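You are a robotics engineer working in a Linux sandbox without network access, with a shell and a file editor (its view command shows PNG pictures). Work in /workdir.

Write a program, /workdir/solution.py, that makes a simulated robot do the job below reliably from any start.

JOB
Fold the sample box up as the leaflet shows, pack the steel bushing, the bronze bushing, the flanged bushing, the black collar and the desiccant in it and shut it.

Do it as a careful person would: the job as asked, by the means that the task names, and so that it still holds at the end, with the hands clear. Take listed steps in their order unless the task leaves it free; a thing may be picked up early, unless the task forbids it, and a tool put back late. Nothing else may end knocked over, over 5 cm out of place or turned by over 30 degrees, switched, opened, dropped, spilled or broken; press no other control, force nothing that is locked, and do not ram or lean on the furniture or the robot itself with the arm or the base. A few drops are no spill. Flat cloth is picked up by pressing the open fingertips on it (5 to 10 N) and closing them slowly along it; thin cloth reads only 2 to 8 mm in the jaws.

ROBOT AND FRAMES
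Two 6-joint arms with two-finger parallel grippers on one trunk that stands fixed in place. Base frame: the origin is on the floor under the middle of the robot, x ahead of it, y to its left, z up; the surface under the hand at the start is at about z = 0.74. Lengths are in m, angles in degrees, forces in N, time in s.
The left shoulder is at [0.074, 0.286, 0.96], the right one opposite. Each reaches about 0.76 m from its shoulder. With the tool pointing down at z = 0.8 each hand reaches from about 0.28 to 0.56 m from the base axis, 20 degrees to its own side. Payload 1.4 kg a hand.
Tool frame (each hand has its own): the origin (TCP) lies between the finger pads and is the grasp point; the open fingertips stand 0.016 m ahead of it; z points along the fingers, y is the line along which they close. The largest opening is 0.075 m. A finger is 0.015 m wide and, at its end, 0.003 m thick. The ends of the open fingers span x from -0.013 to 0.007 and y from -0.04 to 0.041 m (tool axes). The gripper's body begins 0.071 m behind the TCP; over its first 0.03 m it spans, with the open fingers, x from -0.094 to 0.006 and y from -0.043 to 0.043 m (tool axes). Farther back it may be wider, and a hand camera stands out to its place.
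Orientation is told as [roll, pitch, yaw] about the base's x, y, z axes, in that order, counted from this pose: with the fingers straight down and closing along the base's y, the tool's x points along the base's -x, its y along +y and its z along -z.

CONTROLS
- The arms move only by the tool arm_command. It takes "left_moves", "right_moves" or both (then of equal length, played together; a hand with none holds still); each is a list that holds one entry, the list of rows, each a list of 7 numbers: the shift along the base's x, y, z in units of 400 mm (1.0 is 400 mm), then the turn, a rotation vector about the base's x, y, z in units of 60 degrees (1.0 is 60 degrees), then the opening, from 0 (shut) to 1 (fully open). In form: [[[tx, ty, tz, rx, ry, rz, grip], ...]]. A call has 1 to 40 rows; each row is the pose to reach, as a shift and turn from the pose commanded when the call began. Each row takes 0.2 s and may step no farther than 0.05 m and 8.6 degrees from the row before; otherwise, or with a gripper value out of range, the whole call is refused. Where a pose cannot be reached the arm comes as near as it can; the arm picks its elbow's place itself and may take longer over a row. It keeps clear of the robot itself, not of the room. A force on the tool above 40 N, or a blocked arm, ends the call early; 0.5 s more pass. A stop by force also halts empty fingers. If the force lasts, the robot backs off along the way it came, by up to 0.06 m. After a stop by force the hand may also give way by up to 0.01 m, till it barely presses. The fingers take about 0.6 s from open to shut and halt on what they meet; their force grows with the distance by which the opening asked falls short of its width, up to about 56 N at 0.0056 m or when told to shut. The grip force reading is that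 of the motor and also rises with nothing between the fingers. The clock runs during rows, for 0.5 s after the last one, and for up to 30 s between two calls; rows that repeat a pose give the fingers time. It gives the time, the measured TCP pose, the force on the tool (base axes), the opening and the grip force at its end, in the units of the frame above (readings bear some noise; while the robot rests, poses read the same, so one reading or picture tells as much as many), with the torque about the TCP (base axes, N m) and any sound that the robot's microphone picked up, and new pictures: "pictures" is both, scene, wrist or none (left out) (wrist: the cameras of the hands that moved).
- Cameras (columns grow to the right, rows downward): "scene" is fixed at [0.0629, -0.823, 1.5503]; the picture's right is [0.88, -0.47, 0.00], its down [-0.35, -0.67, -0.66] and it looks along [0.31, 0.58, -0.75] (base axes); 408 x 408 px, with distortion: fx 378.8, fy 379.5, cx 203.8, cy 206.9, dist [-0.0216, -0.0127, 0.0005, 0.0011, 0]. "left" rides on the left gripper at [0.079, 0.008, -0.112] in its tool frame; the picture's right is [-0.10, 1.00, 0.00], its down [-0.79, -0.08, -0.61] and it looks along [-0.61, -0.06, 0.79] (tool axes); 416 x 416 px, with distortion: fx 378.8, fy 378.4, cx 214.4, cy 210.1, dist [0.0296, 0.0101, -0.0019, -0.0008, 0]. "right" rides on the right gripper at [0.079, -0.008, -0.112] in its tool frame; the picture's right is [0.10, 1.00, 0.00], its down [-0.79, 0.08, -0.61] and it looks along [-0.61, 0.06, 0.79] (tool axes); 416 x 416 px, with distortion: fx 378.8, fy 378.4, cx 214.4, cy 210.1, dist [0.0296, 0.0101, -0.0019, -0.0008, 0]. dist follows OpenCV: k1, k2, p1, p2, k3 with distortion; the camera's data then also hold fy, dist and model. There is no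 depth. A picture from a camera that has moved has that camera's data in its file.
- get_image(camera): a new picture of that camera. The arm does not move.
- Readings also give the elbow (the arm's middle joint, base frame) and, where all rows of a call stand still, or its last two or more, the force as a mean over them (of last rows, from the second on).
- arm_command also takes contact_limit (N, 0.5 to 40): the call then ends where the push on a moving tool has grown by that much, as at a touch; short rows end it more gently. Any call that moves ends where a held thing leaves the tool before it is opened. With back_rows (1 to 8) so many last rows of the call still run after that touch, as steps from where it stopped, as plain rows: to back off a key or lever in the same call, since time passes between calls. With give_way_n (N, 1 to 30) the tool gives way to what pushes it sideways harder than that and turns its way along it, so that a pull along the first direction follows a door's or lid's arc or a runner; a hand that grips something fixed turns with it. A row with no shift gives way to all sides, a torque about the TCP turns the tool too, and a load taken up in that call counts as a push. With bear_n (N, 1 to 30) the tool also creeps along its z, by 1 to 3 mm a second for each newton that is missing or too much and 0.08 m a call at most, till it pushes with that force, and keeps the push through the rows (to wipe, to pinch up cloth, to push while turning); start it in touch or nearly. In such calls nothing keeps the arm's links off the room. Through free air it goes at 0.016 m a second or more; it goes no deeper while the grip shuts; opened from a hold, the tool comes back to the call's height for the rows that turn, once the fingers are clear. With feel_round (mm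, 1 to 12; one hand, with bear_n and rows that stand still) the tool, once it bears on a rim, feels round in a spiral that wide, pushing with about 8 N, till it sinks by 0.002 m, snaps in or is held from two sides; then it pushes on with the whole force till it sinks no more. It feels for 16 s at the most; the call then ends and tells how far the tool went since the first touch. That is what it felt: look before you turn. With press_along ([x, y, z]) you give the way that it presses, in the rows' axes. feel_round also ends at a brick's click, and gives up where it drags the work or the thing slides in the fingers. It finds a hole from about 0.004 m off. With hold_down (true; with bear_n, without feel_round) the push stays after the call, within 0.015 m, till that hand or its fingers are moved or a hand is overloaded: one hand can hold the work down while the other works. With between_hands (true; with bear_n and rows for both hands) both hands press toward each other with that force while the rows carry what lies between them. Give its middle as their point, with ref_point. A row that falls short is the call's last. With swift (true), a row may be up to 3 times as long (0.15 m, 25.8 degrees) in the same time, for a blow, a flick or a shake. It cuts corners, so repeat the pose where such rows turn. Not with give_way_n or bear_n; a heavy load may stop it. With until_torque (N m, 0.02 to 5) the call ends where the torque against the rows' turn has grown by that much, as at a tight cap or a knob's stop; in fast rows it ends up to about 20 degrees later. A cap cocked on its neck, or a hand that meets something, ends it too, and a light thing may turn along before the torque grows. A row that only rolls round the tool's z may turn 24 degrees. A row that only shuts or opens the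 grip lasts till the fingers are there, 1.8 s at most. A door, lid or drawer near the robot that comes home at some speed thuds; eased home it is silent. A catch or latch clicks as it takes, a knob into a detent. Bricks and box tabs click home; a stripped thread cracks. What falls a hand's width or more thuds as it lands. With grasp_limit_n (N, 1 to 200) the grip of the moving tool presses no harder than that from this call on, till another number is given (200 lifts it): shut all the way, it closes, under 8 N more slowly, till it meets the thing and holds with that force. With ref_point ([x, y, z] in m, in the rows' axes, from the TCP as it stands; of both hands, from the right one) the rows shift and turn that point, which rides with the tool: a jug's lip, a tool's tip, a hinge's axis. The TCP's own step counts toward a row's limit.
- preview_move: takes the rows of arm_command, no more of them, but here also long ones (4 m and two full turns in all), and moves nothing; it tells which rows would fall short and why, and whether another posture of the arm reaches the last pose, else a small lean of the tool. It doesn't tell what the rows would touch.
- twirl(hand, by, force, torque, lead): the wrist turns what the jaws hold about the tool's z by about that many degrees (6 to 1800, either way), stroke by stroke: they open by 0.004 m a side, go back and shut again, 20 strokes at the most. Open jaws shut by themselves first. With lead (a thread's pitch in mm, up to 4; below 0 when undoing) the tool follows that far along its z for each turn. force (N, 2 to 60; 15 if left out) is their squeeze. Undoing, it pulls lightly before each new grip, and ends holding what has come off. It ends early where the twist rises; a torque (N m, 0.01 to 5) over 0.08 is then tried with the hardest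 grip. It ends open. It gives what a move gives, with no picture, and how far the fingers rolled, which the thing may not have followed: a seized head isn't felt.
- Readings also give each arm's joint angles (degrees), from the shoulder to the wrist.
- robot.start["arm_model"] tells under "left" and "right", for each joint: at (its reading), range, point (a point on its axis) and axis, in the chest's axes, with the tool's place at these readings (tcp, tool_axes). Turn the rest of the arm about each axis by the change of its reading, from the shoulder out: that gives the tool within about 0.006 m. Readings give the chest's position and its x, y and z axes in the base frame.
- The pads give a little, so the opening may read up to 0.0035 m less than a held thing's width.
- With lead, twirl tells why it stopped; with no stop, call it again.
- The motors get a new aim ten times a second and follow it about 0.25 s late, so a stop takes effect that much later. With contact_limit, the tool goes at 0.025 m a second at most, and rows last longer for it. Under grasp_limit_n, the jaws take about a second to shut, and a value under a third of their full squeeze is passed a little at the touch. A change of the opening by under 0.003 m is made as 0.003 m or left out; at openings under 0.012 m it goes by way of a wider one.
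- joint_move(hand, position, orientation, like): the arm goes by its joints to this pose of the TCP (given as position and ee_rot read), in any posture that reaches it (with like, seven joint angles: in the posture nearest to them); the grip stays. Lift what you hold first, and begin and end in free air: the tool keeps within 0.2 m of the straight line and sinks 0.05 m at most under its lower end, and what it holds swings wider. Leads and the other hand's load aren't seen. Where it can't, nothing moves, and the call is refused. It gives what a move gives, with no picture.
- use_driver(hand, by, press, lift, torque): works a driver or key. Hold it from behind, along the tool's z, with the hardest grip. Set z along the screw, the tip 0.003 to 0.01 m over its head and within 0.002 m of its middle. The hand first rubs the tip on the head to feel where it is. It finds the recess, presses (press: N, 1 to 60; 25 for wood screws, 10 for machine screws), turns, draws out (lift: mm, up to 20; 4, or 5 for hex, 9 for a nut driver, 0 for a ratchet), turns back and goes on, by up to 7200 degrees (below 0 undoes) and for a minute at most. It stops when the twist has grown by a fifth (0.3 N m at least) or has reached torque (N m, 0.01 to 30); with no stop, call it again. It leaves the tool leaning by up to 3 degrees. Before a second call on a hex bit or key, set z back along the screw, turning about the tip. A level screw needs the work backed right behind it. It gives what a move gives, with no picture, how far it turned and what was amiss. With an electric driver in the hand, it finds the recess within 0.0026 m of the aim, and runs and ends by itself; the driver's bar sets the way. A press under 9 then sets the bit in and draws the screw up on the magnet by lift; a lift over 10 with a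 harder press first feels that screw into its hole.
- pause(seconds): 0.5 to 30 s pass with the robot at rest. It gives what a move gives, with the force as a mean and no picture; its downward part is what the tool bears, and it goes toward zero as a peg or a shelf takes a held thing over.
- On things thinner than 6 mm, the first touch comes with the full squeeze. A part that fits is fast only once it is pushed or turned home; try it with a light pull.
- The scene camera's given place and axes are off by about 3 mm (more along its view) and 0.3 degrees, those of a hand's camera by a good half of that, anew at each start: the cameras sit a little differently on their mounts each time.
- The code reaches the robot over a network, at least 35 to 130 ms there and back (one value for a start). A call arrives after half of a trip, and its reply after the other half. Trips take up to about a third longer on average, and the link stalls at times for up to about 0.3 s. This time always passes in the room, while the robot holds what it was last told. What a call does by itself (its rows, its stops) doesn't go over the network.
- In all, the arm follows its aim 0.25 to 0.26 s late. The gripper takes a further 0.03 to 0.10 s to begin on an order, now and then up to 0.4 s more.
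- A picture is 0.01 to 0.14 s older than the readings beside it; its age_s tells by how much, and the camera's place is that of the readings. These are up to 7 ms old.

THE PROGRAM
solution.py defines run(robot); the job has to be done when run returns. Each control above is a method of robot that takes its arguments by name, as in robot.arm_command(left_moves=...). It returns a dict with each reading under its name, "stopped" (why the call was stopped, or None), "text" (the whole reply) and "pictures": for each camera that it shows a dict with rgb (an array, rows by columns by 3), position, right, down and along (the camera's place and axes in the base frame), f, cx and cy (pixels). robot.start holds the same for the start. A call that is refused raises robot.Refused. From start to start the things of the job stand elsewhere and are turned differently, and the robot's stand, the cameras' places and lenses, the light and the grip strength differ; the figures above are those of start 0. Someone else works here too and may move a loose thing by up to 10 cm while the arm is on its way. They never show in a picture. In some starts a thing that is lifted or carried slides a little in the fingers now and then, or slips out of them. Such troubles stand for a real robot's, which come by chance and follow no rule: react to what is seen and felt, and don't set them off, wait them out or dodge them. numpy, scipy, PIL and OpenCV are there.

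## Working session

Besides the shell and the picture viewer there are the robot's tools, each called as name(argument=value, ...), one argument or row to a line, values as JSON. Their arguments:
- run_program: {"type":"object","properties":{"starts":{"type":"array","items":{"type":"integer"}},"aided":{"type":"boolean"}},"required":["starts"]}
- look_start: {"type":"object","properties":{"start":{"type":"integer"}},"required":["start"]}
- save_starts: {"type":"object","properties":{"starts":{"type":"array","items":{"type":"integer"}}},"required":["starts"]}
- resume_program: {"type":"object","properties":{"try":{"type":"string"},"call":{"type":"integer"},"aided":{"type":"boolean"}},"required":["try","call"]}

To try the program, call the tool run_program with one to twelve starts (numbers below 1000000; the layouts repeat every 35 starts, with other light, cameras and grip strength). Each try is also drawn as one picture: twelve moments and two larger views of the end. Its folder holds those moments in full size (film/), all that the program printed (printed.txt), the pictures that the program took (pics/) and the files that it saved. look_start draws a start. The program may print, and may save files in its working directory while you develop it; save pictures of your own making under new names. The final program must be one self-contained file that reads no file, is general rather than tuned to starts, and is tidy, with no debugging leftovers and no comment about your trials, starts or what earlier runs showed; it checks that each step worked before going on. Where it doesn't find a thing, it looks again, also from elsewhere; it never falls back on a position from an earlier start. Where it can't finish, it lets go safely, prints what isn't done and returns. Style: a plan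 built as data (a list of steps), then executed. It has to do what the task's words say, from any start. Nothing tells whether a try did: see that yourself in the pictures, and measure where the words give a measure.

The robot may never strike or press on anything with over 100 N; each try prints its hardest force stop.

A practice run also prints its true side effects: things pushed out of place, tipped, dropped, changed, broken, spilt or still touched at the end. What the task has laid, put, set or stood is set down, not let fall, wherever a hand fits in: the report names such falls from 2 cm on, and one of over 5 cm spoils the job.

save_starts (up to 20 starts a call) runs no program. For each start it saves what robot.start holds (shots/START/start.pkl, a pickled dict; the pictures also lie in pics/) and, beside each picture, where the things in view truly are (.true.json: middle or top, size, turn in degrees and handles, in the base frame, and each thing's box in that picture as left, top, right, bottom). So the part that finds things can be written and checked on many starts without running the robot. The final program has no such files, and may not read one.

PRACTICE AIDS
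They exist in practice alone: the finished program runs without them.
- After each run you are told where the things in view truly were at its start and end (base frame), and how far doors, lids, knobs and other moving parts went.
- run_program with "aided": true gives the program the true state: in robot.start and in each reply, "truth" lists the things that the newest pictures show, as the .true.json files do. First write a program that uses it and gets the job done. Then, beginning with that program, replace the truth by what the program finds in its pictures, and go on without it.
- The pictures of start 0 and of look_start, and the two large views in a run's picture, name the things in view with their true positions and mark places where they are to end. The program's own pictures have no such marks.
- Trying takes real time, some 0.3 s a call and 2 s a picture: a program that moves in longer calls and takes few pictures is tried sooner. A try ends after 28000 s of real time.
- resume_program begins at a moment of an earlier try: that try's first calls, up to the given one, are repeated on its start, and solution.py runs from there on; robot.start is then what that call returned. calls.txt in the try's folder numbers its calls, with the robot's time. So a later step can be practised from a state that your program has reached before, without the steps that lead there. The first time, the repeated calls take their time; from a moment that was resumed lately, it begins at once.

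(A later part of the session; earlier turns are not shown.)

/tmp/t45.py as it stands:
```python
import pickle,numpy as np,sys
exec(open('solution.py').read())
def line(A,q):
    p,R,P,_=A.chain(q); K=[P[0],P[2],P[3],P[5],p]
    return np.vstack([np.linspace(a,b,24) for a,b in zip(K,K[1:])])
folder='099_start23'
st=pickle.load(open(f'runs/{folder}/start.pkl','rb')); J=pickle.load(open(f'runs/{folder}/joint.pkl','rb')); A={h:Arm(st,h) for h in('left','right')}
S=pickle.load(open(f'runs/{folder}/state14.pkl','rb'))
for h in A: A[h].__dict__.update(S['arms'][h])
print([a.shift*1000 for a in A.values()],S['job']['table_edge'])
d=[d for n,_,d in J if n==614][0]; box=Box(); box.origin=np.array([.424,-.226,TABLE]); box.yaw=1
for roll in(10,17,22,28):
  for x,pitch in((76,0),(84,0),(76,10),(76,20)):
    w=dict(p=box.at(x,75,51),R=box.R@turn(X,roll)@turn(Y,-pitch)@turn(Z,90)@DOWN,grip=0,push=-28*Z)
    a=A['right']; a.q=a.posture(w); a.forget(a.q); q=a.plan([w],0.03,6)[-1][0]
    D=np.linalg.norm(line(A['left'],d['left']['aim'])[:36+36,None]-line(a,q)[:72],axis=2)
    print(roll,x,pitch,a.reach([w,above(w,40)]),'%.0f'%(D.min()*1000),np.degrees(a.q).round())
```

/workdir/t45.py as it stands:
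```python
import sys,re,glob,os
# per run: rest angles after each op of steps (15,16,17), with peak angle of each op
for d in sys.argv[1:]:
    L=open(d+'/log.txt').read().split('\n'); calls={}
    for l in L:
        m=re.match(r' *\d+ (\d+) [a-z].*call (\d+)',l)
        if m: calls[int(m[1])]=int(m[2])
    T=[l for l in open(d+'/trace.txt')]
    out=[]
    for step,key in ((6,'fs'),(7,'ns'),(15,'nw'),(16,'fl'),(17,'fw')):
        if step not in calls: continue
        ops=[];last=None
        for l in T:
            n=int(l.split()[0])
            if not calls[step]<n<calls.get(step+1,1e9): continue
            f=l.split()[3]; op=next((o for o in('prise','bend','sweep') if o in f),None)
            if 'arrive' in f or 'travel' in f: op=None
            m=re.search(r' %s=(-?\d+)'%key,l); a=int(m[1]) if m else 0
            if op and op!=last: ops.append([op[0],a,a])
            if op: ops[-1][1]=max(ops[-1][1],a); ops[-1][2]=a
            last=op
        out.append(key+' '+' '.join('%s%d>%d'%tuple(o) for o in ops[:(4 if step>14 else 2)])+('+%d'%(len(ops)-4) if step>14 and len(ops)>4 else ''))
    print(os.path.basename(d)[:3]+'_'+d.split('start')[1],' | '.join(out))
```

```bash
cd /workdir && sed -n 330,410p p3_see.py; cat p6_shut.py
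```

```text
            self.place(view)
        return np.linalg.inv(total)[:n, :n]

    def misfit(self, views, **angles):
        """The pixels in which the box's shape and the pictures disagree, as a share of those it covers."""
        frames, wrong, covered = self.box.frames(**angles), 0, 1
        for view in views:
            shape = view.shape(frames)
            wrong += np.sum(np.maximum(view.evidence * (1 - 2. * shape), 0))
            covered += view.covered
        return wrong / covered

    def weigh(self, views):
        """Prepares the pictures for misfit, from where the box is taken to be."""
        frames = self.box.frames()
        for view in views:
            shape = view.shape(frames)
            view.evidence = view.card(shape) * cv2.dilate(shape, np.ones((101, 101), np.uint8))
            view.covered = np.sum(shape & view.free)

    def update(self, views, ranges=None):
        """Takes in new pictures. For the hinges in ranges, all angles in between are tried. Gives the misfit."""
        prior, cov = self.get(), self.fit(views)
        self.weigh(views)
        misfit = self.misfit(views)
        for name, (low, high) in (ranges or {}).items():
            key = name.replace(' ', '_')
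            other = min(np.arange(low, high + 1, 3), key=lambda a: self.misfit(views, **{key: a}))
            if abs(other - self.box.angle[name]) > 5:
                before = self.get()
                prior[self.FOLDS + HINGES.index(name)] = np.radians(other)
                self.set(prior)
                again = self.fit(views)
                if self.misfit(views) < misfit - 0.002:
                    cov, misfit = again, self.misfit(views)
                else:
                    self.set(before)
        self.cov = cov
        return misfit

    def find_fingertips(self, views):
        """The fingertips in the mean of a hand's pictures tell how its camera sits."""
        view, first = views[0], self.FIRST[views[0].name] + 9
        grey = np.mean([v.rgb.mean(2) for v in views], 0)
        for s in (-1, 1):
            camera = self.place(view)[9:15]
            points = view.on_hand([(3.5, s * view.width / 2, 0), (6, s * (view.width / 2 + 1), 0)])
            uv = view.project(points)
            u0, v0 = np.round(uv[1]).astype(int) - 18
            patch = grey[v0:v0 + 44, u0:u0 + 37]
            dark = patch < (np.percentile(patch, 5) + np.median(patch[:6])) / 2
            top = np.argmax(np.cumprod(dark[::-1].sum(1) > 1)[::-1])
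            if 2 < top < 34:
                columns = np.flatnonzero(dark[top + 6])
                found = [u0 + (columns[0] - 0.5 if s > 0 else columns[-1] + 0.5), v0 + top - 0.5]
                H = np.zeros((2, len(self.cov)))
                H[:, first:first + 6] = -view.wrench(points, np.eye(2)) @ camera.T
                gain = self.cov @ H.T @ np.linalg.inv(H @ self.cov @ H.T + np.eye(2))
                self.set(self.get() + gain @ (found - uv.diagonal()))
                self.cov -= gain @ H @ self.cov

    def find_box(self, views, swing):
        """Puts the box, turned by up to swing, where its ground plan best matches the pictures; gives the match, 1 at best."""
        cell, box, best = 0.006, self.box, (0,)
        grid = np.stack(np.meshgrid(np.arange(-0.2, 1.2, cell), np.arange(-1, 0.8, cell), indexing='ij'), -1)
        seen, slabs = np.zeros(grid.shape[:2], np.float32), [slab - box.origin for slab in box.corners()]
        for view in views:
            self.place(view)
            uv = view.project(np.dstack([grid, np.full(seen.shape, TABLE)]))
            seen += lookup(view.card().astype(np.float32), uv) * view.shows(uv)
        for spin in range(-swing, swing, 4):
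            shape = np.zeros((121, 121), np.uint8)
            for slab in slabs:
                fill(shape, (slab @ turn(Z, spin).T)[:, 1::-1] / cell + 60)
            pattern = 2. * shape - cv2.dilate(shape, np.ones((9, 9), np.uint8))
            score = cv2.filter2D(np.clip(seen, -1, 1), -1, pattern, borderType=cv2.BORDER_CONSTANT) / np.abs(pattern).sum()
            best = max(best, (score.max(), spin, *grid.reshape(-1, 2)[score.argmax()]))
        if best[0] > 0.2:
            box.yaw, box.origin = box.yaw + best[1], np.array([*best[2:], TABLE])
        return best[0]


# ---------------------------------------------------------------- the front wall and its lock

class Straddle:
    """Poses of the left hand across the front wall, by its outer fingertip's y and z (mm); a roll below zero leans it outward."""

    def __init__(self, job, x):
        self.box, self.x = job.box, x
        self.pitch = job.left.choose((25, 30, 35, 40), self.extremes)[0]

    def extremes(self, pitch):
        self.pitch = pitch
        return [self((83, 24), 0, 9), self((84, 36), 0, 36), self((120, 70), 0, 30)]

    def __call__(self, outer, roll, width, force=(0, 0), **more):
        middle = np.array(outer) - width / 2 * np.array([cos(roll), sin(roll)])
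        pitch = np.interp(roll, [-50, 0], [12, self.pitch])
        R = self.box.R @ turn(X, roll) @ turn(Y, -pitch) @ DOWN
        w = dict(p=self.box.at(self.x, *middle), R=R, grip=width, ramp=True, push=self.box.R @ [0, *force], at=0)
        return drawn_back(w, 5.5 * sin(pitch), **more)


def hold_base(job):
    """The right hand bears on the base, leaning away from the front wall."""
    hand, box = job.right, job.box
    on = lambda: dict(p=box.at(-18, -55, CARD + 2), R=box.R @ turn(X, 30) @ DOWN, grip=0)
    job.arrive(hand, lambda: drawn_back(on(), 70))
    hand.move(above(on(), 8), settle=1)
    hand.bear(on(), 18)


def roll_in(job, span):
    """The outer finger pushes the front wall upright; the inner one then folds the inner wall down over the ears."""
    hand, box, start = job.left, job.box, job.box.angle['front']

    def under(front, force=0, off=0):
        p, R = box.on('front', 0, 81.6 + np.interp(front, [30, 88], [38, 36]), -off, front=front)
        return span(box.local(p)[1:], -55, 72, force * (R[:, 2] @ box.R)[1:])

    hand.travel(drawn_back(under(start, 0, 6), 50), height=100, settle=1)
    hand.move(under(start, 0, 6), settle=1)
    job.expect(5, 2, {'front': (52, 35, 60), 'top': (40, 0, 80), 'inner': (65, 25, 88)})
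    hand.persist(*[under(a, 4.5 * (a - start) / (89 - start)) for a in np.linspace(start, 88, 9)])
    for stage in (((84.5, 37), -55, 42, (-4, 0)), ((84.5, 36), -25, 38, (-2, -1.2)), ((84, 36), 0, 36, (-0.5, -2.5))):
        hand.persist(span(*stage, rows=8), dict(rows=5), grasp_limit_n=15)
    for z, hardest in ((26, 40), (20, 45), (16, 56), (14, 56)):
        hand.persist(span((83.5, z), 0, 32, (0, -6), rows=8), dict(rows=5), grasp_limit_n=15)
        for squeeze in (15, hardest):
            hand.persist(span((83, z - 2), 0, 9, (0, -6), rows=8, grip=0), dict(rows=5), grasp_limit_n=squeeze)
        if hand.arm.width < 14:
            break
    if not 6 < hand.arm.width < 14:
        raise Trouble('the inner wall does not fold down')
    hand.persist(dict(push=NONE, rows=2), dict(grip=16, rows=3), span((86, 8), 0, 16, (0, -2), rows=6), dict(push=NONE, rows=2))
    hand.pinch(20, 6, 14, 'front wall')


def on_wall_top(box, x, z):
    return dict(p=box.at(x, 75, z), R=box.R @ turn(X, 19) @ turn(Z, 90) @ DOWN, grip=0)


def seat_tabs(job):
    """The right hand presses on the wall's top while the left jaws work the tabs into their slots."""
    left, right, box = job.left, job.right, job.box
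    right.persist(dict(push=NONE, rows=2))
    right.travel(on_wall_top(box, 76, 70), height=85, settle=1)
    right.move(on_wall_top(box, 76, 55), settle=1)
    right.bear(on_wall_top(box, 76, 51), 18)
    for press, squeeze in ((18, 10), (22, 6), (25, 20), (28, 8), (28, 30), (28, 12)):
        right.persist(dict(push=-press * Z, rows=3))
        for width in (13, 0):
            if 'click' not in job.heard:
                left.persist(dict(grip=width, rows=9), grasp_limit_n=squeeze)
    left.jaws(15)
    right.wait(5)
    right.persist(dict(push=NONE, rows=3), on_wall_top(box, 76, 80), dict(p=box.at(40, -80, 110)))
    left.persist(dict(grip=30, rows=4), *([] if 'click' in job.heard else [Straddle(job, -55)((108, 36), -30, OPEN, rows=8)]))
    left.persist(drawn_back(left.here(), 70))


def lock_front(job):
    if job.box.angle['front'] > 80:
        return
    job.alone(job.right)
    place_box(job, 'front', WALLED_Y)
    for side in ('far', 'near'):
        slide(job, None, f'{side} side')
    job.look(job.right)
    hold_base(job)
    job.heard = ''
    try:
        roll_in(job, Straddle(job, -55))
        seat_tabs(job)
    finally:
        if 'click' in job.heard:
            job.expect(4, 2, {'front': (89, 87, 91), 'top': (88, 80, 96), 'inner': (91, 84, 100)})
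            job.expect(0, 0, {f'{side} {name}': (89, 86, 91) for side in ('near', 'far') for name in ('side', 'front ear')})
    job.look(job.alone(job.right), 3)
    if job.box.angle['front'] < 80:
        raise Trouble('the inner wall does not lock')


# ---------------------------------------------------------------- the lid

def pin_base(job):
    """The left hand bears on the base, reaching in over the front wall with its body turned away from the right hand."""
    hand, p = job.left, job.box.at(-35, 8, CARD + 2)
    on = lambda tilt: above(dict(p=p, R=facing(hand.arm.bearing(p), tilt) @ turn(Z, 45), grip=0), 4 * sin(tilt))
    tilt = hand.choose((31, 35, 39), lambda tilt: [above(on(tilt), 70), on(tilt)])[0]
    hand.travel(above(on(tilt), 8), height=75, settle=1)
    hand.bear(on(tilt), 18)


def look_at_lid(job):
    """The scene camera tells roughly how the lid stands, before a hand goes near to measure it."""
    job.park(job.alone(job.right))
    view = job.view('scene')
    stands = [dict(back=back, lid=lid) for back in range(0, 91, 10) for lid in range(0 if back < 60 else 60, 91, 10)]
    job.sight.place(view)
    job.sight.weigh([view])
    stand = min(stands, key=lambda angles: job.sight.misfit([view], **angles) - 0.04 * (angles == stands[-1]))
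    job.expect(3, 1.5, {name: (angle, angle - 15, min(angle + 15, 93)) for name, angle in stand.items()})
    job.look(job.right, 3)


def raise_back(job):
    """Creases the back wall by the far wing, while the box is empty and can be held down from inside."""
    hand, left, box = job.right, job.left, job.box

    def held(back, stance, force=0):
        p = box.on('far wing', 104, -171, back=back, lid=0, far_wing=88)[0]
        R = box.R @ turn(X, stance[0] - back) @ turn(Y, -stance[1]) @ turn(Z, 90) @ DOWN
        return dict(p=p, R=R, push=force * box.frames(back=back, lid=0)['lid'][0][:, 2], at=0)

    def astride(back, stance):
        w = held(back, stance)
        return dict(w, p=w['p'] - 45 * MM * box.R @ turn(X, stance[0] - back) @ -Z, grip=34 + stance[1] / 2)

    for _ in range(3):
        if box.angle['back'] + box.angle['lid'] > 30:
            return
        if box.angle['far wing'] < 79:
            fold_wing(job, 'far wing')
        place_box(job, 'far', WALLED_Y)
        start = max(0, box.angle['back'])
        arc = lambda stance: [held(a, stance, min(2, a / 8)) for a in np.arange(start, 89, 4)]
        stances = [(roll, pitch) for roll in (35, 28, 20, 12) for pitch in (0, 10, 20)]
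        stance, n = hand.choose(stances, lambda stance: [astride(start, stance)] + arc(stance))
        job.arrive(hand, lambda: astride(start, stance))
        pin_base(job)
        hand.move(held(start, stance), settle=1)
        try:
            hand.pinch(50, 1, 7, 'far wing')
        except Trouble:
            job.expect(3, 1.5, {'far wing': (60, 0, 92)})
            raise
        job.expect(3, 1.5, {'back': (38, 0, 55), 'lid': (2, -5, 20), 'top': (87, 78, 96), 'inner': (93, 84, 102)})
        way = arc(stance)[:max(1, n - 1)]
        hand.persist(*way)
        hand.wait(10)
        hand.persist(*way[:12:-1], held(46, stance))
        hand.jaws(30)
        hand.move(astride(46, stance))
        home = unit((left.arm.points[0] - left.here()['p']) * [1, 1, 0])
        left.persist(dict(push=NONE, rows=2), dict(p=left.here()['p'] + 0.06 * Z + 0.03 * home),
                     dict(p=left.here()['p'] + 0.07 * Z + 0.17 * home))
        job.look(job.alone(hand))
    raise Trouble('the back wall does not stay up')


def press_home(job):
    """Presses the front wall's top level again, since raising the back wall lifts it a little."""
    hand, box = job.alone(job.right), job.box
    job.arrive(hand, lambda: on_wall_top(box, 0, 75))
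    hand.move(on_wall_top(box, 0, 56), settle=1)
    hand.bear(on_wall_top(box, 0, 51), 22)
    hand.wait(2)
    hand.persist(dict(push=NONE, rows=3), on_wall_top(box, 0, 90))
    job.expect(2, 1, {'front': (89, 45, 91), 'top': (89, 84, 96), 'inner': (90, 84, 96)})
    job.look(hand)
    if box.angle['front'] < 80:
        raise Trouble('the front wall has come open')


def on_lid(box, back, lid, s, off, roll, force=0, **more):
    """The right hand's shut tip at the lid's outside, s mm from its hinge."""
    p, R = box.on('lid', -20, -128.8 - s, -off, back=back, lid=lid)
    return dict(p=p, R=box.R @ turn(X, roll) @ DOWN, push=force * R[:, 2], at=0, grip=0, **more)


def push_lid(job, stages):
    """Pushes the lid on through (back wall's angle, lid's angle, the hand's roll, force); gives whether it follows."""
    hand, box = job.right, job.box
    for back, lid, roll, force in stages:
        w = on_lid(box, back, lid, 105, 2, roll, force, rows=5, rough=True)
        hand.persist(w)
        if (w['p'] - hand.arm.pose()[0]) @ unit(w['push']) > 14 * MM:
            return False
    return True


def close_lid(job):
    """The right hand pushes the lid over. The left holds the front wall, and its inner finger guides the flap in."""
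    left, right, box = job.left, job.right, job.box
    job.look(job.alone(right))
    back, lid, span = box.angle['back'], box.angle['lid'], Straddle(job, -30)
    horn = lambda roll, width=12: span((73 + width * cos(roll), 43 + width * sin(roll)), roll, width, ramp=False)
    right.travel(on_lid(box, back, lid, 175, 35, 10), height=120)
    right.move(on_lid(box, back, lid, 150, 35, 22, rough=True), on_lid(box, back, lid, 120, 22, 30, rough=True))
    left.travel(above(span((92, 35), -32, 32), 35), height=85, settle=1)
    left.move(span((92, 35), -32, 32), settle=1)
    left.persist(dict(horn(-32), rows=4), settle=1)
    left.pinch(6, 7, 22, 'front wall')
    job.expect(6, 3, {'back': (47, 30, 91), 'lid': (25, 0, 92)})
    right.persist(*[on_lid(box, max(b, back), max(a, lid), 110, 2, 34, force, rows=4, rough=True) for b, a, force in
                    ((50, 4, 0.5), (65, 8, 1), (80, 10, 1.5), (88, 20, 2), (89, 35, 2)) if b + a > back + lid + 5])
    seated = push_lid(job, [(89, 44, 32, 2), (89, 53, 30, 2), (89, 62, 28, 2)])
    if seated:
        left.persist(dict(horn(-17), grip=0, rows=6))
        seated = push_lid(job, [(89, angle, 25, 2.5) for angle in (68, 76, 84)])
    if not seated:
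        right.persist(on_lid(box, 85, 25, 110, 10, 34, rows=10, rough=True), on_lid(box, 45, 15, 120, 25, 30, rows=8, rough=True))
    left.jaws(20)
    left.persist(drawn_back(left.here(), 45), span((135, 90), -35, 20))
    if seated:
        right.persist(on_lid(box, 90, 90, 105, 2, 15, 3, rows=4), on_lid(box, 90, 90, 105, 2, 15, 7, rows=4))
        right.wait(8)
        right.persist(dict(push=NONE, rows=3), on_lid(box, 85, 80, 105, 50, 15, rows=8))
    right.move(dict(p=box.at(-20, box.local(right.here()['p'])[1], 215), rough=True))
    box.angle.update(back=50, lid=45)
    look_at_lid(job)
    if box.angle['lid'] + box.angle['back'] < 172:
        raise Trouble('the lid does not stay shut')
```

```bash
cd /workdir && cat p5_fold.py
```

```text
# ---------------------------------------------------------------- finding and placing the blank

FLAT_Y, WALLED_Y = -0.29, -0.23                        # the box's place for the right hand alone, and for both hands
FAR_X = 0.39                                           # as far out as lets the right hand round the box's far side
LOCK_X = 0.41                                          # as far in as keeps the left hand off the trunk at the front wall


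def find_blank(job):
    job.park(job.left)
    job.park(job.right)
    job.search(job.right, 180)


def calibrate(job, name):
    """Learns from pictures of the blank how far the hand truly is from where it is read."""
    hand = job.alone(job.hands[name])
    views = job.telling_views(hand, 8, (0.22, 0.31))
    job.sight.find_fingertips(views)
    job.expect(1, 0.3)
    if not job.digest(views):
        job.search(hand)
        raise Trouble(f'the {name} camera does not find the blank')


def find_table_edge(job):
    """The table ends at the first line toward the robot along which most of the pictures change colour."""
    hand, xs = job.alone(job.right), np.arange(0.36, 0.22, -0.002)
    poses = [next(job.viewpoints(hand, np.array([0.3, y, TABLE]), 0.32), None) for y in (-0.4, -0.2, 0)]
    views = [job.view_from(hand, w) for w in poses if w] + [job.view('scene')]
    for view in views:
        job.sight.place(view)
    steps = np.array([view.steps_along(xs) for view in views])
    votes = cv2.dilate(np.uint8(steps > 0.1), np.ones((1, 7), np.uint8)).sum(0)
    edge = votes > np.isfinite(steps).sum(0) / 2
    job.table_edge = xs[np.argmax(edge)] - 0.01 if edge.any() else xs[-1]


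def drag(job, goal, press=12):
    """Slides the flat blank to the goal under the open fingertips. It follows only half their turn, and only while it slides."""
    hand, box = job.right, job.box
    on = lambda spot: dict(p=box.at(*spot, CARD), R=box.R @ DOWN, grip=OPEN)
    spot = hand.choose([(-20, -50), (-40, -70), (-45, -120), (-45, -180)], lambda s: [above(on(s), 60), on(s)])[0]
    job.arrive(hand, lambda: above(on(spot), 30))
    spin = np.clip(-box.yaw, -24, 24)
    shift = goal + turn(Z, box.yaw + 0.8 * spin) @ [*spot, CARD] * MM - on(spot)['p']
    loop, share = 0.025 * (abs(spin) > 10 + 100 * np.linalg.norm(shift)), np.linspace(0, 1, 18)
    path = [on(spot)['p'] + 1.06 * shift * f + loop * (turn(Z, 360 * f) @ Y - Y) for f in share]
    way = [dict(p=p, R=turn(Z, box.yaw + 2.2 * spin * f) @ DOWN, push=press * (0.43 * unit(p - last) - Z))
           for last, p, f in zip(path, path[1:], share[1:])]
    hand.move(above(on(spot), 6), settle=1)
    hand.bear(on(spot), press)
    hand.persist(dict(way[0], rows=2), *way[1:], dict(rows=2), step=0.014)
    hand.move(dict(push=NONE, rows=2), above(way[-1], 90, push=NONE))
    job.expect(8 + 100 * np.linalg.norm(shift), 1.5 + 0.25 * abs(spin))
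    box.origin, box.yaw = goal, box.yaw + 0.8 * spin
    job.digest([job.view('scene')])


def slide(job, goal, name='far side'):
    """Pinches a raised side, which stands it upright, and slides the box by it to the goal, if there is one."""
    hand, box, wall = job.right, job.box, Crease(job, name)
    grasp = lambda z: wall.free(26 * cos(wall.start), z, 0, grip=36)
    moved = lambda w: dict(p=w['p'], R=w['R']) if goal is None else dict(p=goal + box.local(w['p']) * MM, R=box.R.T @ w['R'])
    wall.choose(lambda: [grasp(70), grasp(26), moved(grasp(27)), moved(grasp(70))])
    job.arrive(hand, lambda: grasp(64))
    hand.move(grasp(26))
    hand.pinch(25, 1, 7, name)
    if goal is not None:
        hand.move(moved(grasp(27)), step=0.015, twist=3, settle=1)
    hand.jaws(30)
    hand.move(moved(grasp(80)))
    if goal is not None:
        box.origin, box.yaw = goal, 0.
    front = box.angle['front']
    job.expect(4, 2, {name: (max(83, wall.start), 80, 90), **({'front': (front, front - 20, front + 4)} if 5 < front < 70 else {})})


def place_box(job, side, y):
    """Brings the box square to where a hand can work on that side of it with the table under its fingers."""
    far, front = FAR_X + job.right.arm.shift[0], min(LOCK_X + job.left.arm.shift[0], job.table_edge + 0.21)
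    x = {'far': far, 'near': np.clip(job.table_edge + 0.127, far, 0.445), 'front': front}[side]
    walled = job.box.angle['far side'] > 70
    for _ in range(6):
        if abs(job.box.origin[0] - x) < 0.013 and abs(job.box.origin[1] - y) < 0.016 and abs(job.box.yaw) < (5 if walled else 15):
            return
        job.alone(job.right)
        (slide if walled else drag)(job, np.array([x, y, TABLE]))
        job.look(job.right)
    raise Trouble('the box does not slide into place')


# ---------------------------------------------------------------- folding panels up from the table

# name: a point of the hinge, the length from there (mm), the side it is worked from,
# the angle at which it must come to rest, and how far it is first bent over for that
CREASES = {
    'far side': ((96.5, 0), 47.3, 'far', 82, 147),
    'near side': ((-96.5, 0), 47.3, 'near', 82, 158),
    'inner': ((-22, 132), 49.5, 'far', 70, 132),
    'front': ((-12, 81.6), 55.3, 'far', 28, 80),
    'far wing': ((91.9, -219), 38.1, 'far', 84, 143),
    'near wing': ((-91.9, -219), 38.1, 'near', 86, 148),
    'flap': ((-20, -281.5), 38.5, 'near', 74, 131),
}
AT_HINGE = dict(inset=-3, squeeze=10, level=-4, gap=10)    # a stretched arm presses too weakly to hold the card by friction alone


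class Crease:
    """The right hand across a hinge. x runs outward from the hinge and z up, in mm; roll leans the hand inward."""

    def __init__(self, job, name):
        self.job, self.hand, self.box, self.name = job, job.right, job.box, name
        self.hinge, self.length = CREASES[name][:2]
        self.out = np.array([*PANELS[name][2], 0.])
        self.start = max(0., self.box.angle[name] + (self.box.angle['top'] if name == 'inner' else 0))
        self.camera, self.pitch, self.bent = 1, 0, 0

    def free(self, x, z, roll, **more):
        """The middle between the fingertips at x, z."""
        down, side = self.out * sin(roll) - Z * cos(roll), np.cross(self.out, Z) * self.camera
        R = self.box.R @ np.array([side, np.cross(down, side), down]).T @ turn(Y, self.pitch)
        p = self.box.at([*self.hinge, z + 5.5 * abs(sin(self.pitch))] + self.out * x)
        return {'p': p, 'R': R, 'push': NONE, **more}

    def planted(self, inset, roll, width, press=0, **more):
        """The inner fingertip presses on the card, inset from the hinge."""
        x, z = -inset + width / 2 * cos(roll), CARD + width / 2 * sin(roll)
        return self.free(x, z, roll, **{'push': -press * Z, 'at': self.camera * width / 2, **more})

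    def choose(self, poses):
        """Settles which way round the hand stands and how it leans along the hinge; gives how many poses are in reach."""
        def stood(stance):
            self.pitch, self.camera = stance
            return poses()
        ways = (1,) if self.name in ('flap', 'far wing') else (1, -1)      # there its body must keep off the panel raised before
        (self.pitch, self.camera), n = self.hand.choose([(p, c) for p in (0, 8, -8, 16, -16) for c in ways], stood)
        return n

    def expect(self, angle, high):
        """The inner wall shares its angle with the wall's top, which takes the first part of it."""
        top = min(0.8 * angle, 24) if self.name == 'inner' else 0
        self.job.expect(7, 1.5, {self.name: (angle - top, 0, high), **({'top': (top, 0, 80 if angle > 45 else 36)} if top else {})})

    def prise(self, inset=7, squeeze=14, span=44, level=-3, gap=7, press=24):
        """One fingertip holds the card down by the hinge; the other squeezes the panel's edge and levers it up."""
        hand, L, start = self.hand, self.length, self.start
        touch = (L * cos(start) + inset) * cos(level) + (L * sin(start) - CARD) * sin(level)
        wide = lambda up: above(self.planted(inset, level, touch + gap, grip=touch + gap), up)

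        def lifted(angle):
            edge, up = np.array([inset + L * cos(angle), L * sin(angle) - CARD]), L * sin(start)
            width, push = np.sqrt(edge @ edge - up ** 2), -press * (Z + 0.15 * self.box.R @ self.out)
            return self.planted(inset, angle_of(*edge) - angle_of(width, up), width, push=push, rows=4)

        angles, slipped = start + np.arange(14, span + 1, 6), L - (4.2 if squeeze > 10 else 10)
        n = self.choose(lambda: [wide(60), wide(0)] + [lifted(a) for a in angles]) - 2
        self.job.arrive(hand, lambda: wide(18))
        hand.move(wide(10), settle=1)
        self.expect(0.4 * span, 36)
        hand.bear(wide(3), press, self.camera * touch / 4)
        hand.persist(dict(p=self.planted(inset, level, touch)['p'], grip=slipped - 0.8, rows=3), dict(rows=2), grasp_limit_n=squeeze)
        for angle in angles[:max(n, 2)]:
            hand.persist(lifted(angle), dict(rows=12))
            if hand.arm.width < slipped:
                break
        else:
            hand.wait(10)
        hand.persist(self.planted(inset, 8, OPEN, press, grip=OPEN, ramp=True, rows=6), dict(push=NONE, rows=2),
                     above(self.planted(inset, 0, OPEN), 60))

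    def straddle(self, inset=10, press=20):
        """Like prise for the front wall, which the outer finger takes by the foot of the standing inner wall."""
        hand, box, L, start = self.hand, self.box, self.length, self.start
        level = -3 if start < 5 else -1.5

        def lifted(angle):
            corner, up = np.array([inset + L * cos(angle), L * sin(angle)]), L * sin(start)
            width = np.sqrt(corner @ corner - up ** 2)
            push = -press * (Z + 0.15 * box.R @ self.out)
            return self.planted(inset, angle_of(*corner) - angle_of(width, up) + level, width, push=push, rows=3)

        def over(up):
            edge = box.local(box.on('inner', 0, 185, 0)[0])[1] - self.hinge[1]
            return above(self.planted(min(inset, 68 - edge) if up > 20 else inset, 0, OPEN, grip=OPEN), up)

        angles = np.arange(start, 26 if start < 5 else 80, 4)
        angles = angles[:self.choose(lambda: [over(85)] + [lifted(a) for a in angles]) - 1]
        self.job.arrive(hand, lambda: over(80), height=90)
        hand.move(over(30), above(self.planted(inset, level, OPEN), 10), settle=1)
        self.job.expect(8, 2, {'front': (0.6 * (angles[-1] - 10), 0, 50), 'inner': (box.angle['inner'], 60, 85)})
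        hand.bear(above(self.planted(inset, level, OPEN), 3), press, self.camera * OPEN / 4)
        hand.persist(dict(p=lifted(start)['p'], grip=0, rows=3), dict(rows=4), grasp_limit_n=8)
        hand.persist(*[lifted(a) for a in angles])
        hand.wait(10)
        rest = max(start, 0.64 * (angles[-1] - 10)) + 3
        hand.persist(*[lifted(a) for a in np.linspace(angles[-1], rest, 4)])
        hand.persist(dict(push=NONE, rows=2), above(hand.here(), 3, grip=OPEN, rows=4), above(self.planted(inset, 0, OPEN), 95))

    def bend(self, over):
        """The jaws close over the raised edge while the hand rises, which stands the panel up; leaning on sets the crease."""
        hand, L, start = self.hand, self.length, self.start
        bite = min(L * (0.4 if start > 55 else 0.45), L * sin(start))
        radius, deep = L - bite - 2, bite > 12
        gap = lambda a: min(L, (bite + CARD * cos(a)) * cos(a) / sin(a) + CARD * sin(a))
        rise = lambda a: self.free(L * cos(a) - gap(a) / 2, L * sin(a) - bite + 1.5, 0 if a > 30 else -2,
                                   push=-np.interp(a, [35, 50], [7, 3]) * (start < 55) * Z, at=0)
        astride = lambda up: above(rise(start), up, push=NONE, grip=min(OPEN, gap(start) + 24))
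        lean = lambda a: self.free(-radius * sin(a), radius * cos(a), a, push=-(9 if self.name == 'inner' else 3) * Z, at=0)
        rolls = np.arange(over - 90, 0, -3)[::-1] if deep else []
        self.choose(lambda: [astride(60), astride(0), rise(90)] + [lean(a) for a in rolls if a < 46 or start > 40])
        self.job.arrive(hand, lambda: astride(bite + 12))
        hand.move(dict(astride(0), rows=3), settle=1)
        self.expect(*((max(start, 0.64 * (over - 14)), 92) if deep else (26, 55)))
        hand.persist(dict(rise(start), rows=4), dict(grip=0, rows=8, ramp=True), grasp_limit_n=40)
        for angle in np.linspace(start, 90 if deep else 50, 5)[1:]:
            if hand.arm.width > 4.5:
                hand.persist(dict(rise(angle), rows=3))
        if deep:
            radius = np.clip(self.box.local(hand.arm.pose()[0])[2] - 2, 8, radius + 4)
            rolls = rolls[:max(1, hand.arm.reach([lean(a) for a in rolls if a < 28 or radius > 11.5]))]
            hand.persist(dict(lean(0), rows=3), *[lean(a) for a in rolls])
        self.bent = 90 + rolls[-1] if deep and hand.arm.width < 4.5 else 0
        hand.wait(15)
        hand.persist(*[lean(a) for a in rolls[::-2]], lean(-5) if deep else {})
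        hand.persist(dict(grip=50, push=NONE, rows=3), self.free(10, 75, 0))

    def sweep(self, over, press=24):
        """One fingertip stands on the card well inside the hinge; the other sweeps the panel far over."""
        hand, inset = self.hand, min(1.25 * self.length, 66 - self.length * cos(self.start))
        stood = lambda width, press: self.planted(inset, np.interp(width - inset, [-6, 17], [roll, 6]), width, press, grip=width)
        for roll in (30, 26, 22, 18):
            widths = np.arange(inset * sin(over) / sin(over - roll), OPEN - 3, 4)[::-1]
            if self.choose(lambda: [above(stood(OPEN, 0), 60), stood(OPEN, 0), stood(inset - 6, 0), stood(widths[-1], 0)]) == 4:
                break
        self.job.arrive(hand, lambda: above(stood(OPEN, 0), 56))
        hand.move(above(stood(OPEN, 0), 10), settle=1)
        self.expect(85, 95)
        hand.bear(above(stood(OPEN, 0), 3), press, self.camera * OPEN / 2)
        hand.persist(*[dict(stood(width, press), rows=3) for width in widths], dict(rows=4), grasp_limit_n=14)
        self.bent = over if hand.arm.width < widths[-1] + 5 else 0
        hand.wait(15)
        hand.persist(*[dict(stood(width, press), rows=2) for width in widths[-2::-1]], stood(OPEN, press), dict(push=NONE, rows=2),
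                     above(stood(OPEN, 0), 60))


def fold_up(job, name, y):
    """Raises a panel stage by stage, and bends it over farther and farther till it stays up."""
    side, goal, over, firm = *CREASES[name][2:], name in ('inner', 'front')
    for stage in range(12):
        if firm and Crease(job, name).start > goal:
            return
        place_box(job, side, y)
        crease = Crease(job, name)
        job.alone(job.right)
        if name == 'front':
            crease.straddle()
        elif name == 'inner' and crease.start < 20:
            crease.prise(15, *((11, 32) if crease.start < 3 else (8, 70)))
        elif crease.length * sin(crease.start) < (8 if side == 'far' and stage % 3 < 2 else 4.6):
            crease.prise(**(AT_HINGE if side == 'far' and crease.start > 3.5 else {}))
        elif side == 'near' and name != 'flap' and crease.start > 64:
            crease.sweep(over)
        else:
            crease.bend(over)
        job.look(job.right)
        firm = firm or crease.bent > min(over - 4, 140)
        goal -= 0.5 * (crease.start > 64 or crease.bent > 140)
        if crease.bent > over - 4:
            over = min(over + np.clip(3 + (goal - Crease(job, name).start) / 0.64, 0, 8), 165)
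    raise Trouble(f'the {name} does not stay up')


def fold_wing(job, name):
    """The wings' rub on the sides is what holds the lid shut, so a wing that stays up too far is eased back."""
    fold_up(job, name, WALLED_Y)
    if job.box.angle[name] > 89:
        Crease(job, name).bend(91)
        job.look(job.right)


def fold_ear(job, side, end):
    """Pinches an ear and turns it in, while bearing on the base's other corner so that the blank cannot spin."""
    hand, box, name = job.alone(job.right), job.box, f'{side} {end} ear'
    sx, sy = (-1 if side == 'near' else 1), (1 if end == 'front' else -1)

    def pose(angle, press=0, lean=88):
        p, R = box.on(name, sx * 122, sy * (113 + 5 * sx), **{name.replace(' ', '_'): angle, f'{side}_side': lean})
        camera = unit(R[:, 1] * [1, 1, 0]) * sx * sy
        moment = np.cross(box.at(sx * 96.5, -sy * 81.6, 0) - p, -press * Z)
        return dict(p=p, R=np.array([camera, np.cross(-Z, camera), -Z]).T, push=-press * Z, at=0, moment=moment)

    for _ in range(4):
        if box.angle[name] > 77:
            return
        place_box(job, side, FLAT_Y)
        start, lean = box.angle[name], box.angle[f'{side} side']
        job.arrive(hand, lambda: above(pose(start, 0, lean), 35, grip=40))
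        hand.move(pose(start, 0, lean), settle=1)
        hand.pinch(56, 1, 7, name)
        low, yaw = (hand.arm.pose()[0] - hand.here()['p'])[2] / MM, box.yaw
        way = [above(pose(angle, 6), min(low, 2)) for angle in np.arange(start, 143, 5)]
        way = way[:max(1, hand.arm.reach(way))]
        job.expect(5, 2.5, {name: (82, 0, 88), f'{side} side': (83, 78, 88)})
        hand.move(dict(way[0], rows=4), *way)
        hand.wait(10)
        hand.move(*way[:-12:-1])
        hand.persist(dict(push=NONE, moment=NONE, rows=3), dict(grip=24, rows=4), above(hand.here(), 55))
        job.look(hand)
        if abs(box.yaw - yaw) > 5:
            job.sight.settle(name, min(box.angle[name], max(start, 83 - 0.8 * abs(box.yaw - yaw))), 4)
    raise Trouble(f'the {name} does not stay in')
```

```bash
cd /workdir && python t45.py runs/111_start31 runs/111_start69 | cut -c1-260; awk '$1>=1208 && $1<=1245' runs/111_start68/trace.txt | cut -c1-130
```

```text
111_31 fs p22>7 p52>23 | ns p18>5 b59>32 | nw p0>0 p0>0 p0>0 p0>0+19 | fl p37>15 b85>49 b107>65 b130>78 | fw p15>4 p48>20 b143>86
111_69 fs p14>2 p16>4 | ns p40>18 b135>81 | nw p38>17 b85>49 b141>84 | fl p37>16 b85>49 b107>64 b130>78 | fw p15>4 p48>20 b143>86
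1209 3147 r view_from:916/travel:306 [   8 -161  197] w74.7 g0 [-1  0 -2] |375 -284 -24.0 0| fr=89 top=91 in=88 bk=29 lid=-2 fl=77
1211 3153 r view_from:916/travel:306 [ 14  -6 113] w74.7 g0 [ 5  0 -1] |375 -284 -23.8 0| fr=89 top=91 in=88 bk=29 lid=-2 fl=77 ns
1214 3160 r view_from:916/travel:306 [-46 -39 127] w74.7 g0 [ 0  1 -3] |375 -284 -23.8 0| fr=89 top=91 in=88 bk=29 lid=-2 fl=77 ns
1216 3169 r view_from:916/travel:306 [ -22 -135  193] w74.7 g0 [ 1  0 -3] |375 -284 -23.9 0| fr=89 top=91 in=88 bk=29 lid=-2 fl=77
1217 3171 r view_from:916/travel:306 [   4 -159  202] w74.7 g0 [ 0  0 -3] |375 -284 -23.9 0| fr=89 top=91 in=88 bk=29 lid=-2 fl=77
1219 3177 r view_from:916/travel:306 [ 41 -25 125] w74.7 g0 [0 0 2] |375 -284 -23.9 0| fr=89 top=91 in=88 bk=29 lid=-2 fl=77 ns=90
1221 3182 r close_lid:1562/travel:306 [ -23 -282  130] w0.0 g16 [0 0 0] |375 -284 -23.9 0| fr=89 top=91 in=88 bk=29 lid=-2 fl=77 n
1222 3183 r close_lid:1563 [ -19 -248  103] w0.0 g16 [-1  0  2] |390 -260 -24.5 0| fr=89 top=91 in=88 bk=27 lid=-2 fl=77 ns=90 nfe
1223 3190 l close_lid:1564/travel:306 [-38  70 106] w31.8 g0 [-1  2  2] |391 -258 -24.6 0| fr=89 top=91 in=88 bk=27 lid=-2 fl=77 n
1224 3191 l close_lid:1564/travel:306 [-41  75  93] w31.8 g0 [-6  6  1] |391 -258 -24.6 0| fr=89 top=91 in=88 bk=27 lid=-2 fl=77 n
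1225 3192 l close_lid:1565 [-33  71  73] w31.8 g0 [0 0 2] |391 -258 -24.3 0| fr=89 top=91 in=88 bk=27 lid=-2 fl=77 ns=89 nfe=90 nb
1226 3194 l close_lid:1565 [-34  72  70] w31.8 g0 [ 0 -1  3] |391 -258 -24.3 0| fr=89 top=91 in=88 bk=27 lid=-2 fl=77 ns=89 nfe=90
1227 3196 l close_lid:1566 [-35  71  67] w11.8 g0 [0 0 3] |391 -257 -24.6 0| fr=89 top=91 in=88 bk=27 lid=-2 fl=77 ns=89 nfe=90 nb
1228 3197 l close_lid:1566 [-35  72  66] w11.8 g0 [-6  7  2] |391 -257 -24.6 0| fr=89 top=91 in=88 bk=27 lid=-2 fl=77 ns=89 nfe=90
1229 3198 l pinch:334/jaws:326 [-37  73  62] w0.0 g0 [-4  5  2] |391 -257 -24.6 0| fr=89 top=91 in=88 bk=27 lid=-2 fl=77 ns=89 nfe
1230 3199 r let_go:1036 [ -18 -245  102] w15.9 g0 [-1  2  1] |395 -251 -24.8 0| fr=89 top=91 in=88 bk=27 lid=-2 fl=77 ns=89 nfe=90
1231 3200 r let_go:1037 [ -14 -273  157] w15.9 g0 [ 1  0 -1] |395 -251 -24.8 0| fr=89 top=91 in=88 bk=27 lid=-2 fl=77 ns=89 nfe=90
1232 3202 l let_go:1036 [-38  71  65] w15.9 g0 [-1  2  2] |395 -251 -24.8 0| fr=89 top=91 in=88 bk=27 lid=-2 fl=77 ns=89 nfe=90 nb
1233 3203 l let_go:1037 [-46  99 113] w15.9 g0 [ 4 -5  0] |395 -251 -24.9 0| fr=89 top=91 in=88 bk=27 lid=-2 fl=77 ns=89 nfe=90 nb
1234 3206 r park:876/travel:306 [  -5 -153  207] w15.9 g0 [ 4 -2  1] |395 -251 -25.0 0| fr=89 top=91 in=88 bk=27 lid=-2 fl=77 ns=8
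1235 3212 l park:876/travel:306 [-353  517  209] w15.9 g0 [2 0 3] |395 -251 -24.9 0| fr=89 top=91 in=88 bk=29 lid=-2 fl=77 ns=89 n
1236 3216 r view_from:916/travel:306 [   1 -203  199] w74.7 g0 [ 4 -1  1] |395 -251 -24.9 0| fr=89 top=91 in=88 bk=29 lid=-2 fl=77
1238 3220 r view_from:916/travel:306 [ -43 -227  184] w74.7 g0 [ 3 -3  0] |395 -251 -24.9 0| fr=89 top=91 in=88 bk=29 lid=-2 fl=77
1240 3229 r view_from:916/travel:306 [   9 -159  197] w74.7 g0 [-1 -1  2] |395 -251 -24.9 0| fr=89 top=91 in=88 bk=29 lid=-2 fl=77
1243 3232 r view_from:916/travel:306 [   6 -157  195] w74.7 g0 [-4  1 -2] |395 -251 -24.9 0| fr=89 top=91 in=88 bk=29 lid=-2 fl=77
1245 3236 r view_from:916/travel:306 [ -37 -123  183] w74.7 g0 [ 4 -2  2] |395 -251 -24.9 0| fr=89 top=91 in=88 bk=29 lid=-2 fl=77
```

```bash
cd /workdir && cat t45.py t46.py; awk '/ 15 fold up/,/ 16 fold up/' runs/111_start31/log.txt | cut -c1-150; awk '/ 6 fold up/,/ 7 fold up/' runs/111_start69/log.txt | cut -c1-150
```

```text
import sys,re,glob,os
# per run: rest angles after each op of steps (15,16,17), with peak angle of each op
for d in sys.argv[1:]:
    L=open(d+'/log.txt').read().split('\n'); calls={}
    for l in L:
        m=re.match(r' *\d+ (\d+) [a-z].*call (\d+)',l)
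        if m: calls[int(m[1])]=int(m[2])
    T=[l for l in open(d+'/trace.txt')]
    out=[]
    for step,key in ((6,'fs'),(7,'ns'),(15,'nw'),(16,'fl'),(17,'fw')):
        if step not in calls: continue
        ops=[];last=None
        for l in T:
            n=int(l.split()[0])
            if not calls[step]<n<calls.get(step+1,1e9): continue
            f=l.split()[3]; op=next((o for o in('prise','bend','sweep') if o in f),None)
            if 'arrive' in f or 'travel' in f: op=None
            m=re.search(r' %s=(-?\d+)'%key,l); a=int(m[1]) if m else 0
            if op and op!=last: ops.append([op[0],a,a])
            if op: ops[-1][1]=max(ops[-1][1],a); ops[-1][2]=a
            last=op
        out.append(key+' '+' '.join('%s%d>%d'%tuple(o) for o in ops[:(4 if step>14 else 2)])+('+%d'%(len(ops)-4) if step>14 and len(ops)>4 else ''))
    print(os.path.basename(d)[:3]+'_'+d.split('start')[1],' | '.join(out))
import sys,re,glob,os
R={}
for d in sys.argv[1:]:
    L=open(d+'/log.txt').read().split('\n'); calls={}
    for l in L:
        m=re.match(r' *\d+ (\d+) [a-z].*call (\d+)',l)
        if m: calls[int(m[1])]=int(m[2])
    T=[l for l in open(d+'/trace.txt')]
    for step,key,Ln in ((6,'fs',47.3),(7,'ns',47.3),(15,'nw',38.1),(16,'fl',38.5),(17,'fw',38.1)):
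        if step not in calls: continue
        S=[l for l in T if calls[step]<int(l.split()[0])<calls.get(step+1,1e9)]
        k=next((i for i,l in enumerate(S) if 'prise' in l and 'bear' in l),None)
        if k is None: continue
        w=lambda l: float(re.search(r' w([\d.]+)',l)[1]); peak=0
        for l in S[k+1:]:
            if 'prise' not in l: break
            m=re.search(r' %s=(-?\d+)'%key,l); peak=max(peak,int(m[1]) if m else 0)
        R.setdefault(key,[]).append((round(w(S[k+1])-Ln+3),peak))
for k,v in R.items(): print(k,' '.join('%d:%d'%x for x in sorted(v)))
1402 15 fold up the near wing call 516 
1410   see#58 r1 mis0.01  d0,0,-0.1
1427   see#59 r2 mis0.01  d-1,0,-0.5 at 393,-232,0 top=88~4/83 in=91~4/96 fs=89~1/90
1435   see#60 r1 mis0.00  d-3,-2,-0.5
1461   see#61 r2 mis0.01  d-3,-3,-0.4 at 393,-231,0 nw=2~2/1
1469   see#62 r1 mis0.00  d-3,-4,-0.3
1495   see#63 r2 mis0.01  d-3,-4,-0.3 at 392,-231,0 nw=1~2/0
1503   see#64 r1 mis0.00  d-3,-4,-0.2
1529   see#65 r2 mis0.01  d-2,-4,-0.1 at 391,-231,0 nw=1~2/0
1537   see#66 r1 mis0.00  d-2,-4,-0.0
1571   see#67 r2 mis0.01  d-3,-4,-0.2 at 391,-231,0 nw=1~2/0
1578   see#68 r1 mis0.00  d-3,-3,-0.1
1609   see#69 r2 mis0.02  d-2,0,-0.2 at 390,-230,0 in=93~4/96 nw=-1~3/0
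1615   see#70 r1 mis0.00  d-3,-2,0.0
1646   see#71 r2 mis0.02  d-2,0,-0.3 at 390,-230,1 in=93~4/96 nw=-1~3/0
1651   see#72 r1 mis0.00  d-3,-1,-0.1
1712   see#73 r2 mis0.02  d-2,0,-0.3 at 389,-230,1 top=79~2/82 in=93~4/97 nw=-1~3/0
1717   see#74 r1 mis0.00  d-3,-2,-0.1
1749   see#75 r2 mis0.02  d-2,-1,-0.4 at 389,-230,1 top=79~2/82 nw=1~3/0
1755   see#76 r1 mis0.00  d-3,-2,-0.2
1782   see#77 r2 mis0.01  d-3,-2,-0.0 at 389,-230,1 top=78~2/82 nw=1~2/0
1790   see#78 r1 mis0.00  d-3,-2,-0.0
1821   see#79 r2 mis0.02  d-2,0,-0.1 at 388,-230,1 top=78~2/82 nw=-0~3/1
1826   see#80 r1 mis0.00  d-2,-1,0.1
1857   see#81 r2 mis0.02  d-2,0,-0.3 at 388,-230,1 top=78~2/82 nw=-0~3/0
1863   see#82 r1 mis0.00  d-3,0,-0.1
1890   see#83 r2 mis0.01  d-3,-2,-0.2 at 387,-229,2 top=77~2/82 nw=1~2/1
1890   TROUBLE the near wing does not stay up
1910   see#84 r3 mis0.01  d-2,-1,0.0 at 387,-229,2 top=77~2/82
1917   see#85 r1 mis0.00  d-3,-2,-0.1
1944   see#86 r2 mis0.01  d-3,-2,-0.1 at 387,-229,2 top=77~2/82 nw=1~2/1
1951   see#87 r1 mis0.00  d-3,-2,-0.1
1986   see#88 r2 mis0.01  d-2,-3,-0.0 at 386,-229,2 top=77~2/82 nw=1~2/0
1993   see#89 r1 mis0.00  d-3,-3,0.0
2019   see#90 r2 mis0.01  d-2,-3,-0.0 at 385,-228,2 top=77~2/82 nw=1~2/1
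2026   see#91 r1 mis0.00  d-2,-3,0.1
2057   see#92 r2 mis0.01  d-2,-1,-0.1 at 384,-228,2 top=77~2/82 nw=-1~3/0
2063   see#93 r1 mis0.00  d-2,-2,-0.0
2095   see#94 r2 mis0.02  d-2,-1,-0.1 at 384,-228,2 top=76~2/82 nw=1~3/0
2104   see#95 r1 mis0.01  d-1,0,-0.3
2121   see#96 r2 mis0.01  d0,0,0.0 at 395,-229,0 top=76~2/82 fs=90~1/90
2129   see#97 r1 mis0.00  d-2,-1,-0.1
2156   see#98 r2 mis0.01  d-2,-2,-0.3 at 394,-229,0 top=76~2/82 nw=2~2/1
2163   see#99 r1 mis0.00  d-2,-2,-0.2
2219   see#100 r2 mis0.01  d-2,-2,-0.2 at 394,-229,0 top=76~2/82 nw=1~2/0
2227   see#101 r1 mis0.00  d-2,-2,-0.1
2265   see#102 r2 mis0.01  d-2,-2,-0.2 at 394,-229,0 top=76~2/82 nfe=86~2/90 nw=2~2/2
2273   see#103 r1 mis0.00  d-2,-2,-0.1
2326   see#104 r2 mis0.01  d-1,-2,-0.2 at 394,-229,0 nfe=86~2/90 nw=18~2/19
2337   see#105 r1 mis0.00  d-1,-2,-0.0
2399   see#106 r2 mis0.01  d-1,0,0.2 at 396,-230,0 top=76~2/82 nfe=86~2/90 nw=46~2/49
2399   reach (16, -1) 21 23
2408   see#107 r1 mis0.01  d-2,-2,0.4
2468   see#108 r2 mis0.01  d-1,-1,-0.3 at 392,-231,1 top=76~2/82 nfe=86~2/90 nw=86~1/85? fbe=83~2/80
2469 16 fold up the flap call 907 
 223 6 fold up the far side call 100 
 232   see#12 r1 mis0.00  d0,-2,-0.3
 261   see#13 r2 mis0.00  d-1,-2,0.1 at 399,-285,6 fs=1~1/2
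 271   see#14 r1 mis0.00  d0,-2,-0.0
 325   see#15 r2 mis0.00  d-2,-1,0.0 at 393,-285,6 fs=3~1/4
 335   see#16 r1 mis0.00  d-1,0,0.0
 360   see#17 r2 mis0.00  d-1,-1,-0.1 at 389,-286,7 fs=4~1/5
 370   see#18 r1 mis0.00  d1,-1,-0.0
 425   see#19 r2 mis0.00  d-1,-1,0.2 at 386,-282,5 fs=4~1/4
 431   see#20 r1 mis0.00  d-1,-1,0.2
 443   see#21 s1 mis0.05  d0,-2,0.1
 462   see#22 r2 mis0.01  d0,-3,0.1
 467   see#23 r1 mis0.00  d0,-3,0.1
 495   see#24 r2 mis0.01  d-1,-1,-0.2 at 398,-288,3 fs=7~1/7
 502   see#25 r1 mis0.00  d0,-1,-0.3
 539   see#26 r2 mis0.00  d0,-1,-0.1 at 388,-291,3 fs=5~1/6
 548   see#27 r1 mis0.00  d1,-1,-0.1
 604   see#28 r2 mis0.00  d0,-2,0.1 at 385,-288,2 fs=5~1/5
 610   see#29 r1 mis0.00  d0,-2,0.1
 622   see#30 s1 mis0.05  d0,-2,0.1
 641   see#31 r2 mis0.01  d-1,-2,0.2
 646   see#32 r1 mis0.00  d0,-2,0.1
 677   see#33 r2 mis0.01  d-1,-2,0.1 at 397,-289,0 fs=5~1/6
 682   see#34 r1 mis0.00  d0,-2,0.1
 737   see#35 r2 mis0.00  d0,-1,0.1 at 394,-287,0 fs=5~1/6
 746   see#36 r1 mis0.00  d1,-1,-0.1
 801   see#37 r2 mis0.00  d0,-1,-0.1 at 391,-287,0 fs=5~1/6
 811   see#38 r1 mis0.00  d0,-1,-0.1
 866   see#39 r2 mis0.00  d0,-1,0.0 at 387,-287,0 fs=18~1/19
 875   see#40 r1 mis0.00  d-1,-1,-0.1
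 919   see#41 r2 mis0.00  d0,-2,-0.1 at 394,-287,0 fs=83~3/81
 919   TROUBLE the far side does not stay up
 947   see#42 r3 mis0.01  d-1,-2,0.0
 953   see#43 r1 mis0.01  d0,-2,0.0
 998   see#44 r2 mis0.01  d-1,-2,-0.3 at 400,-288,0 fs=86~1/86 ffe=0~0/-10 fbe=0~0/-11
 999 7 fold up the near side call 365 
```

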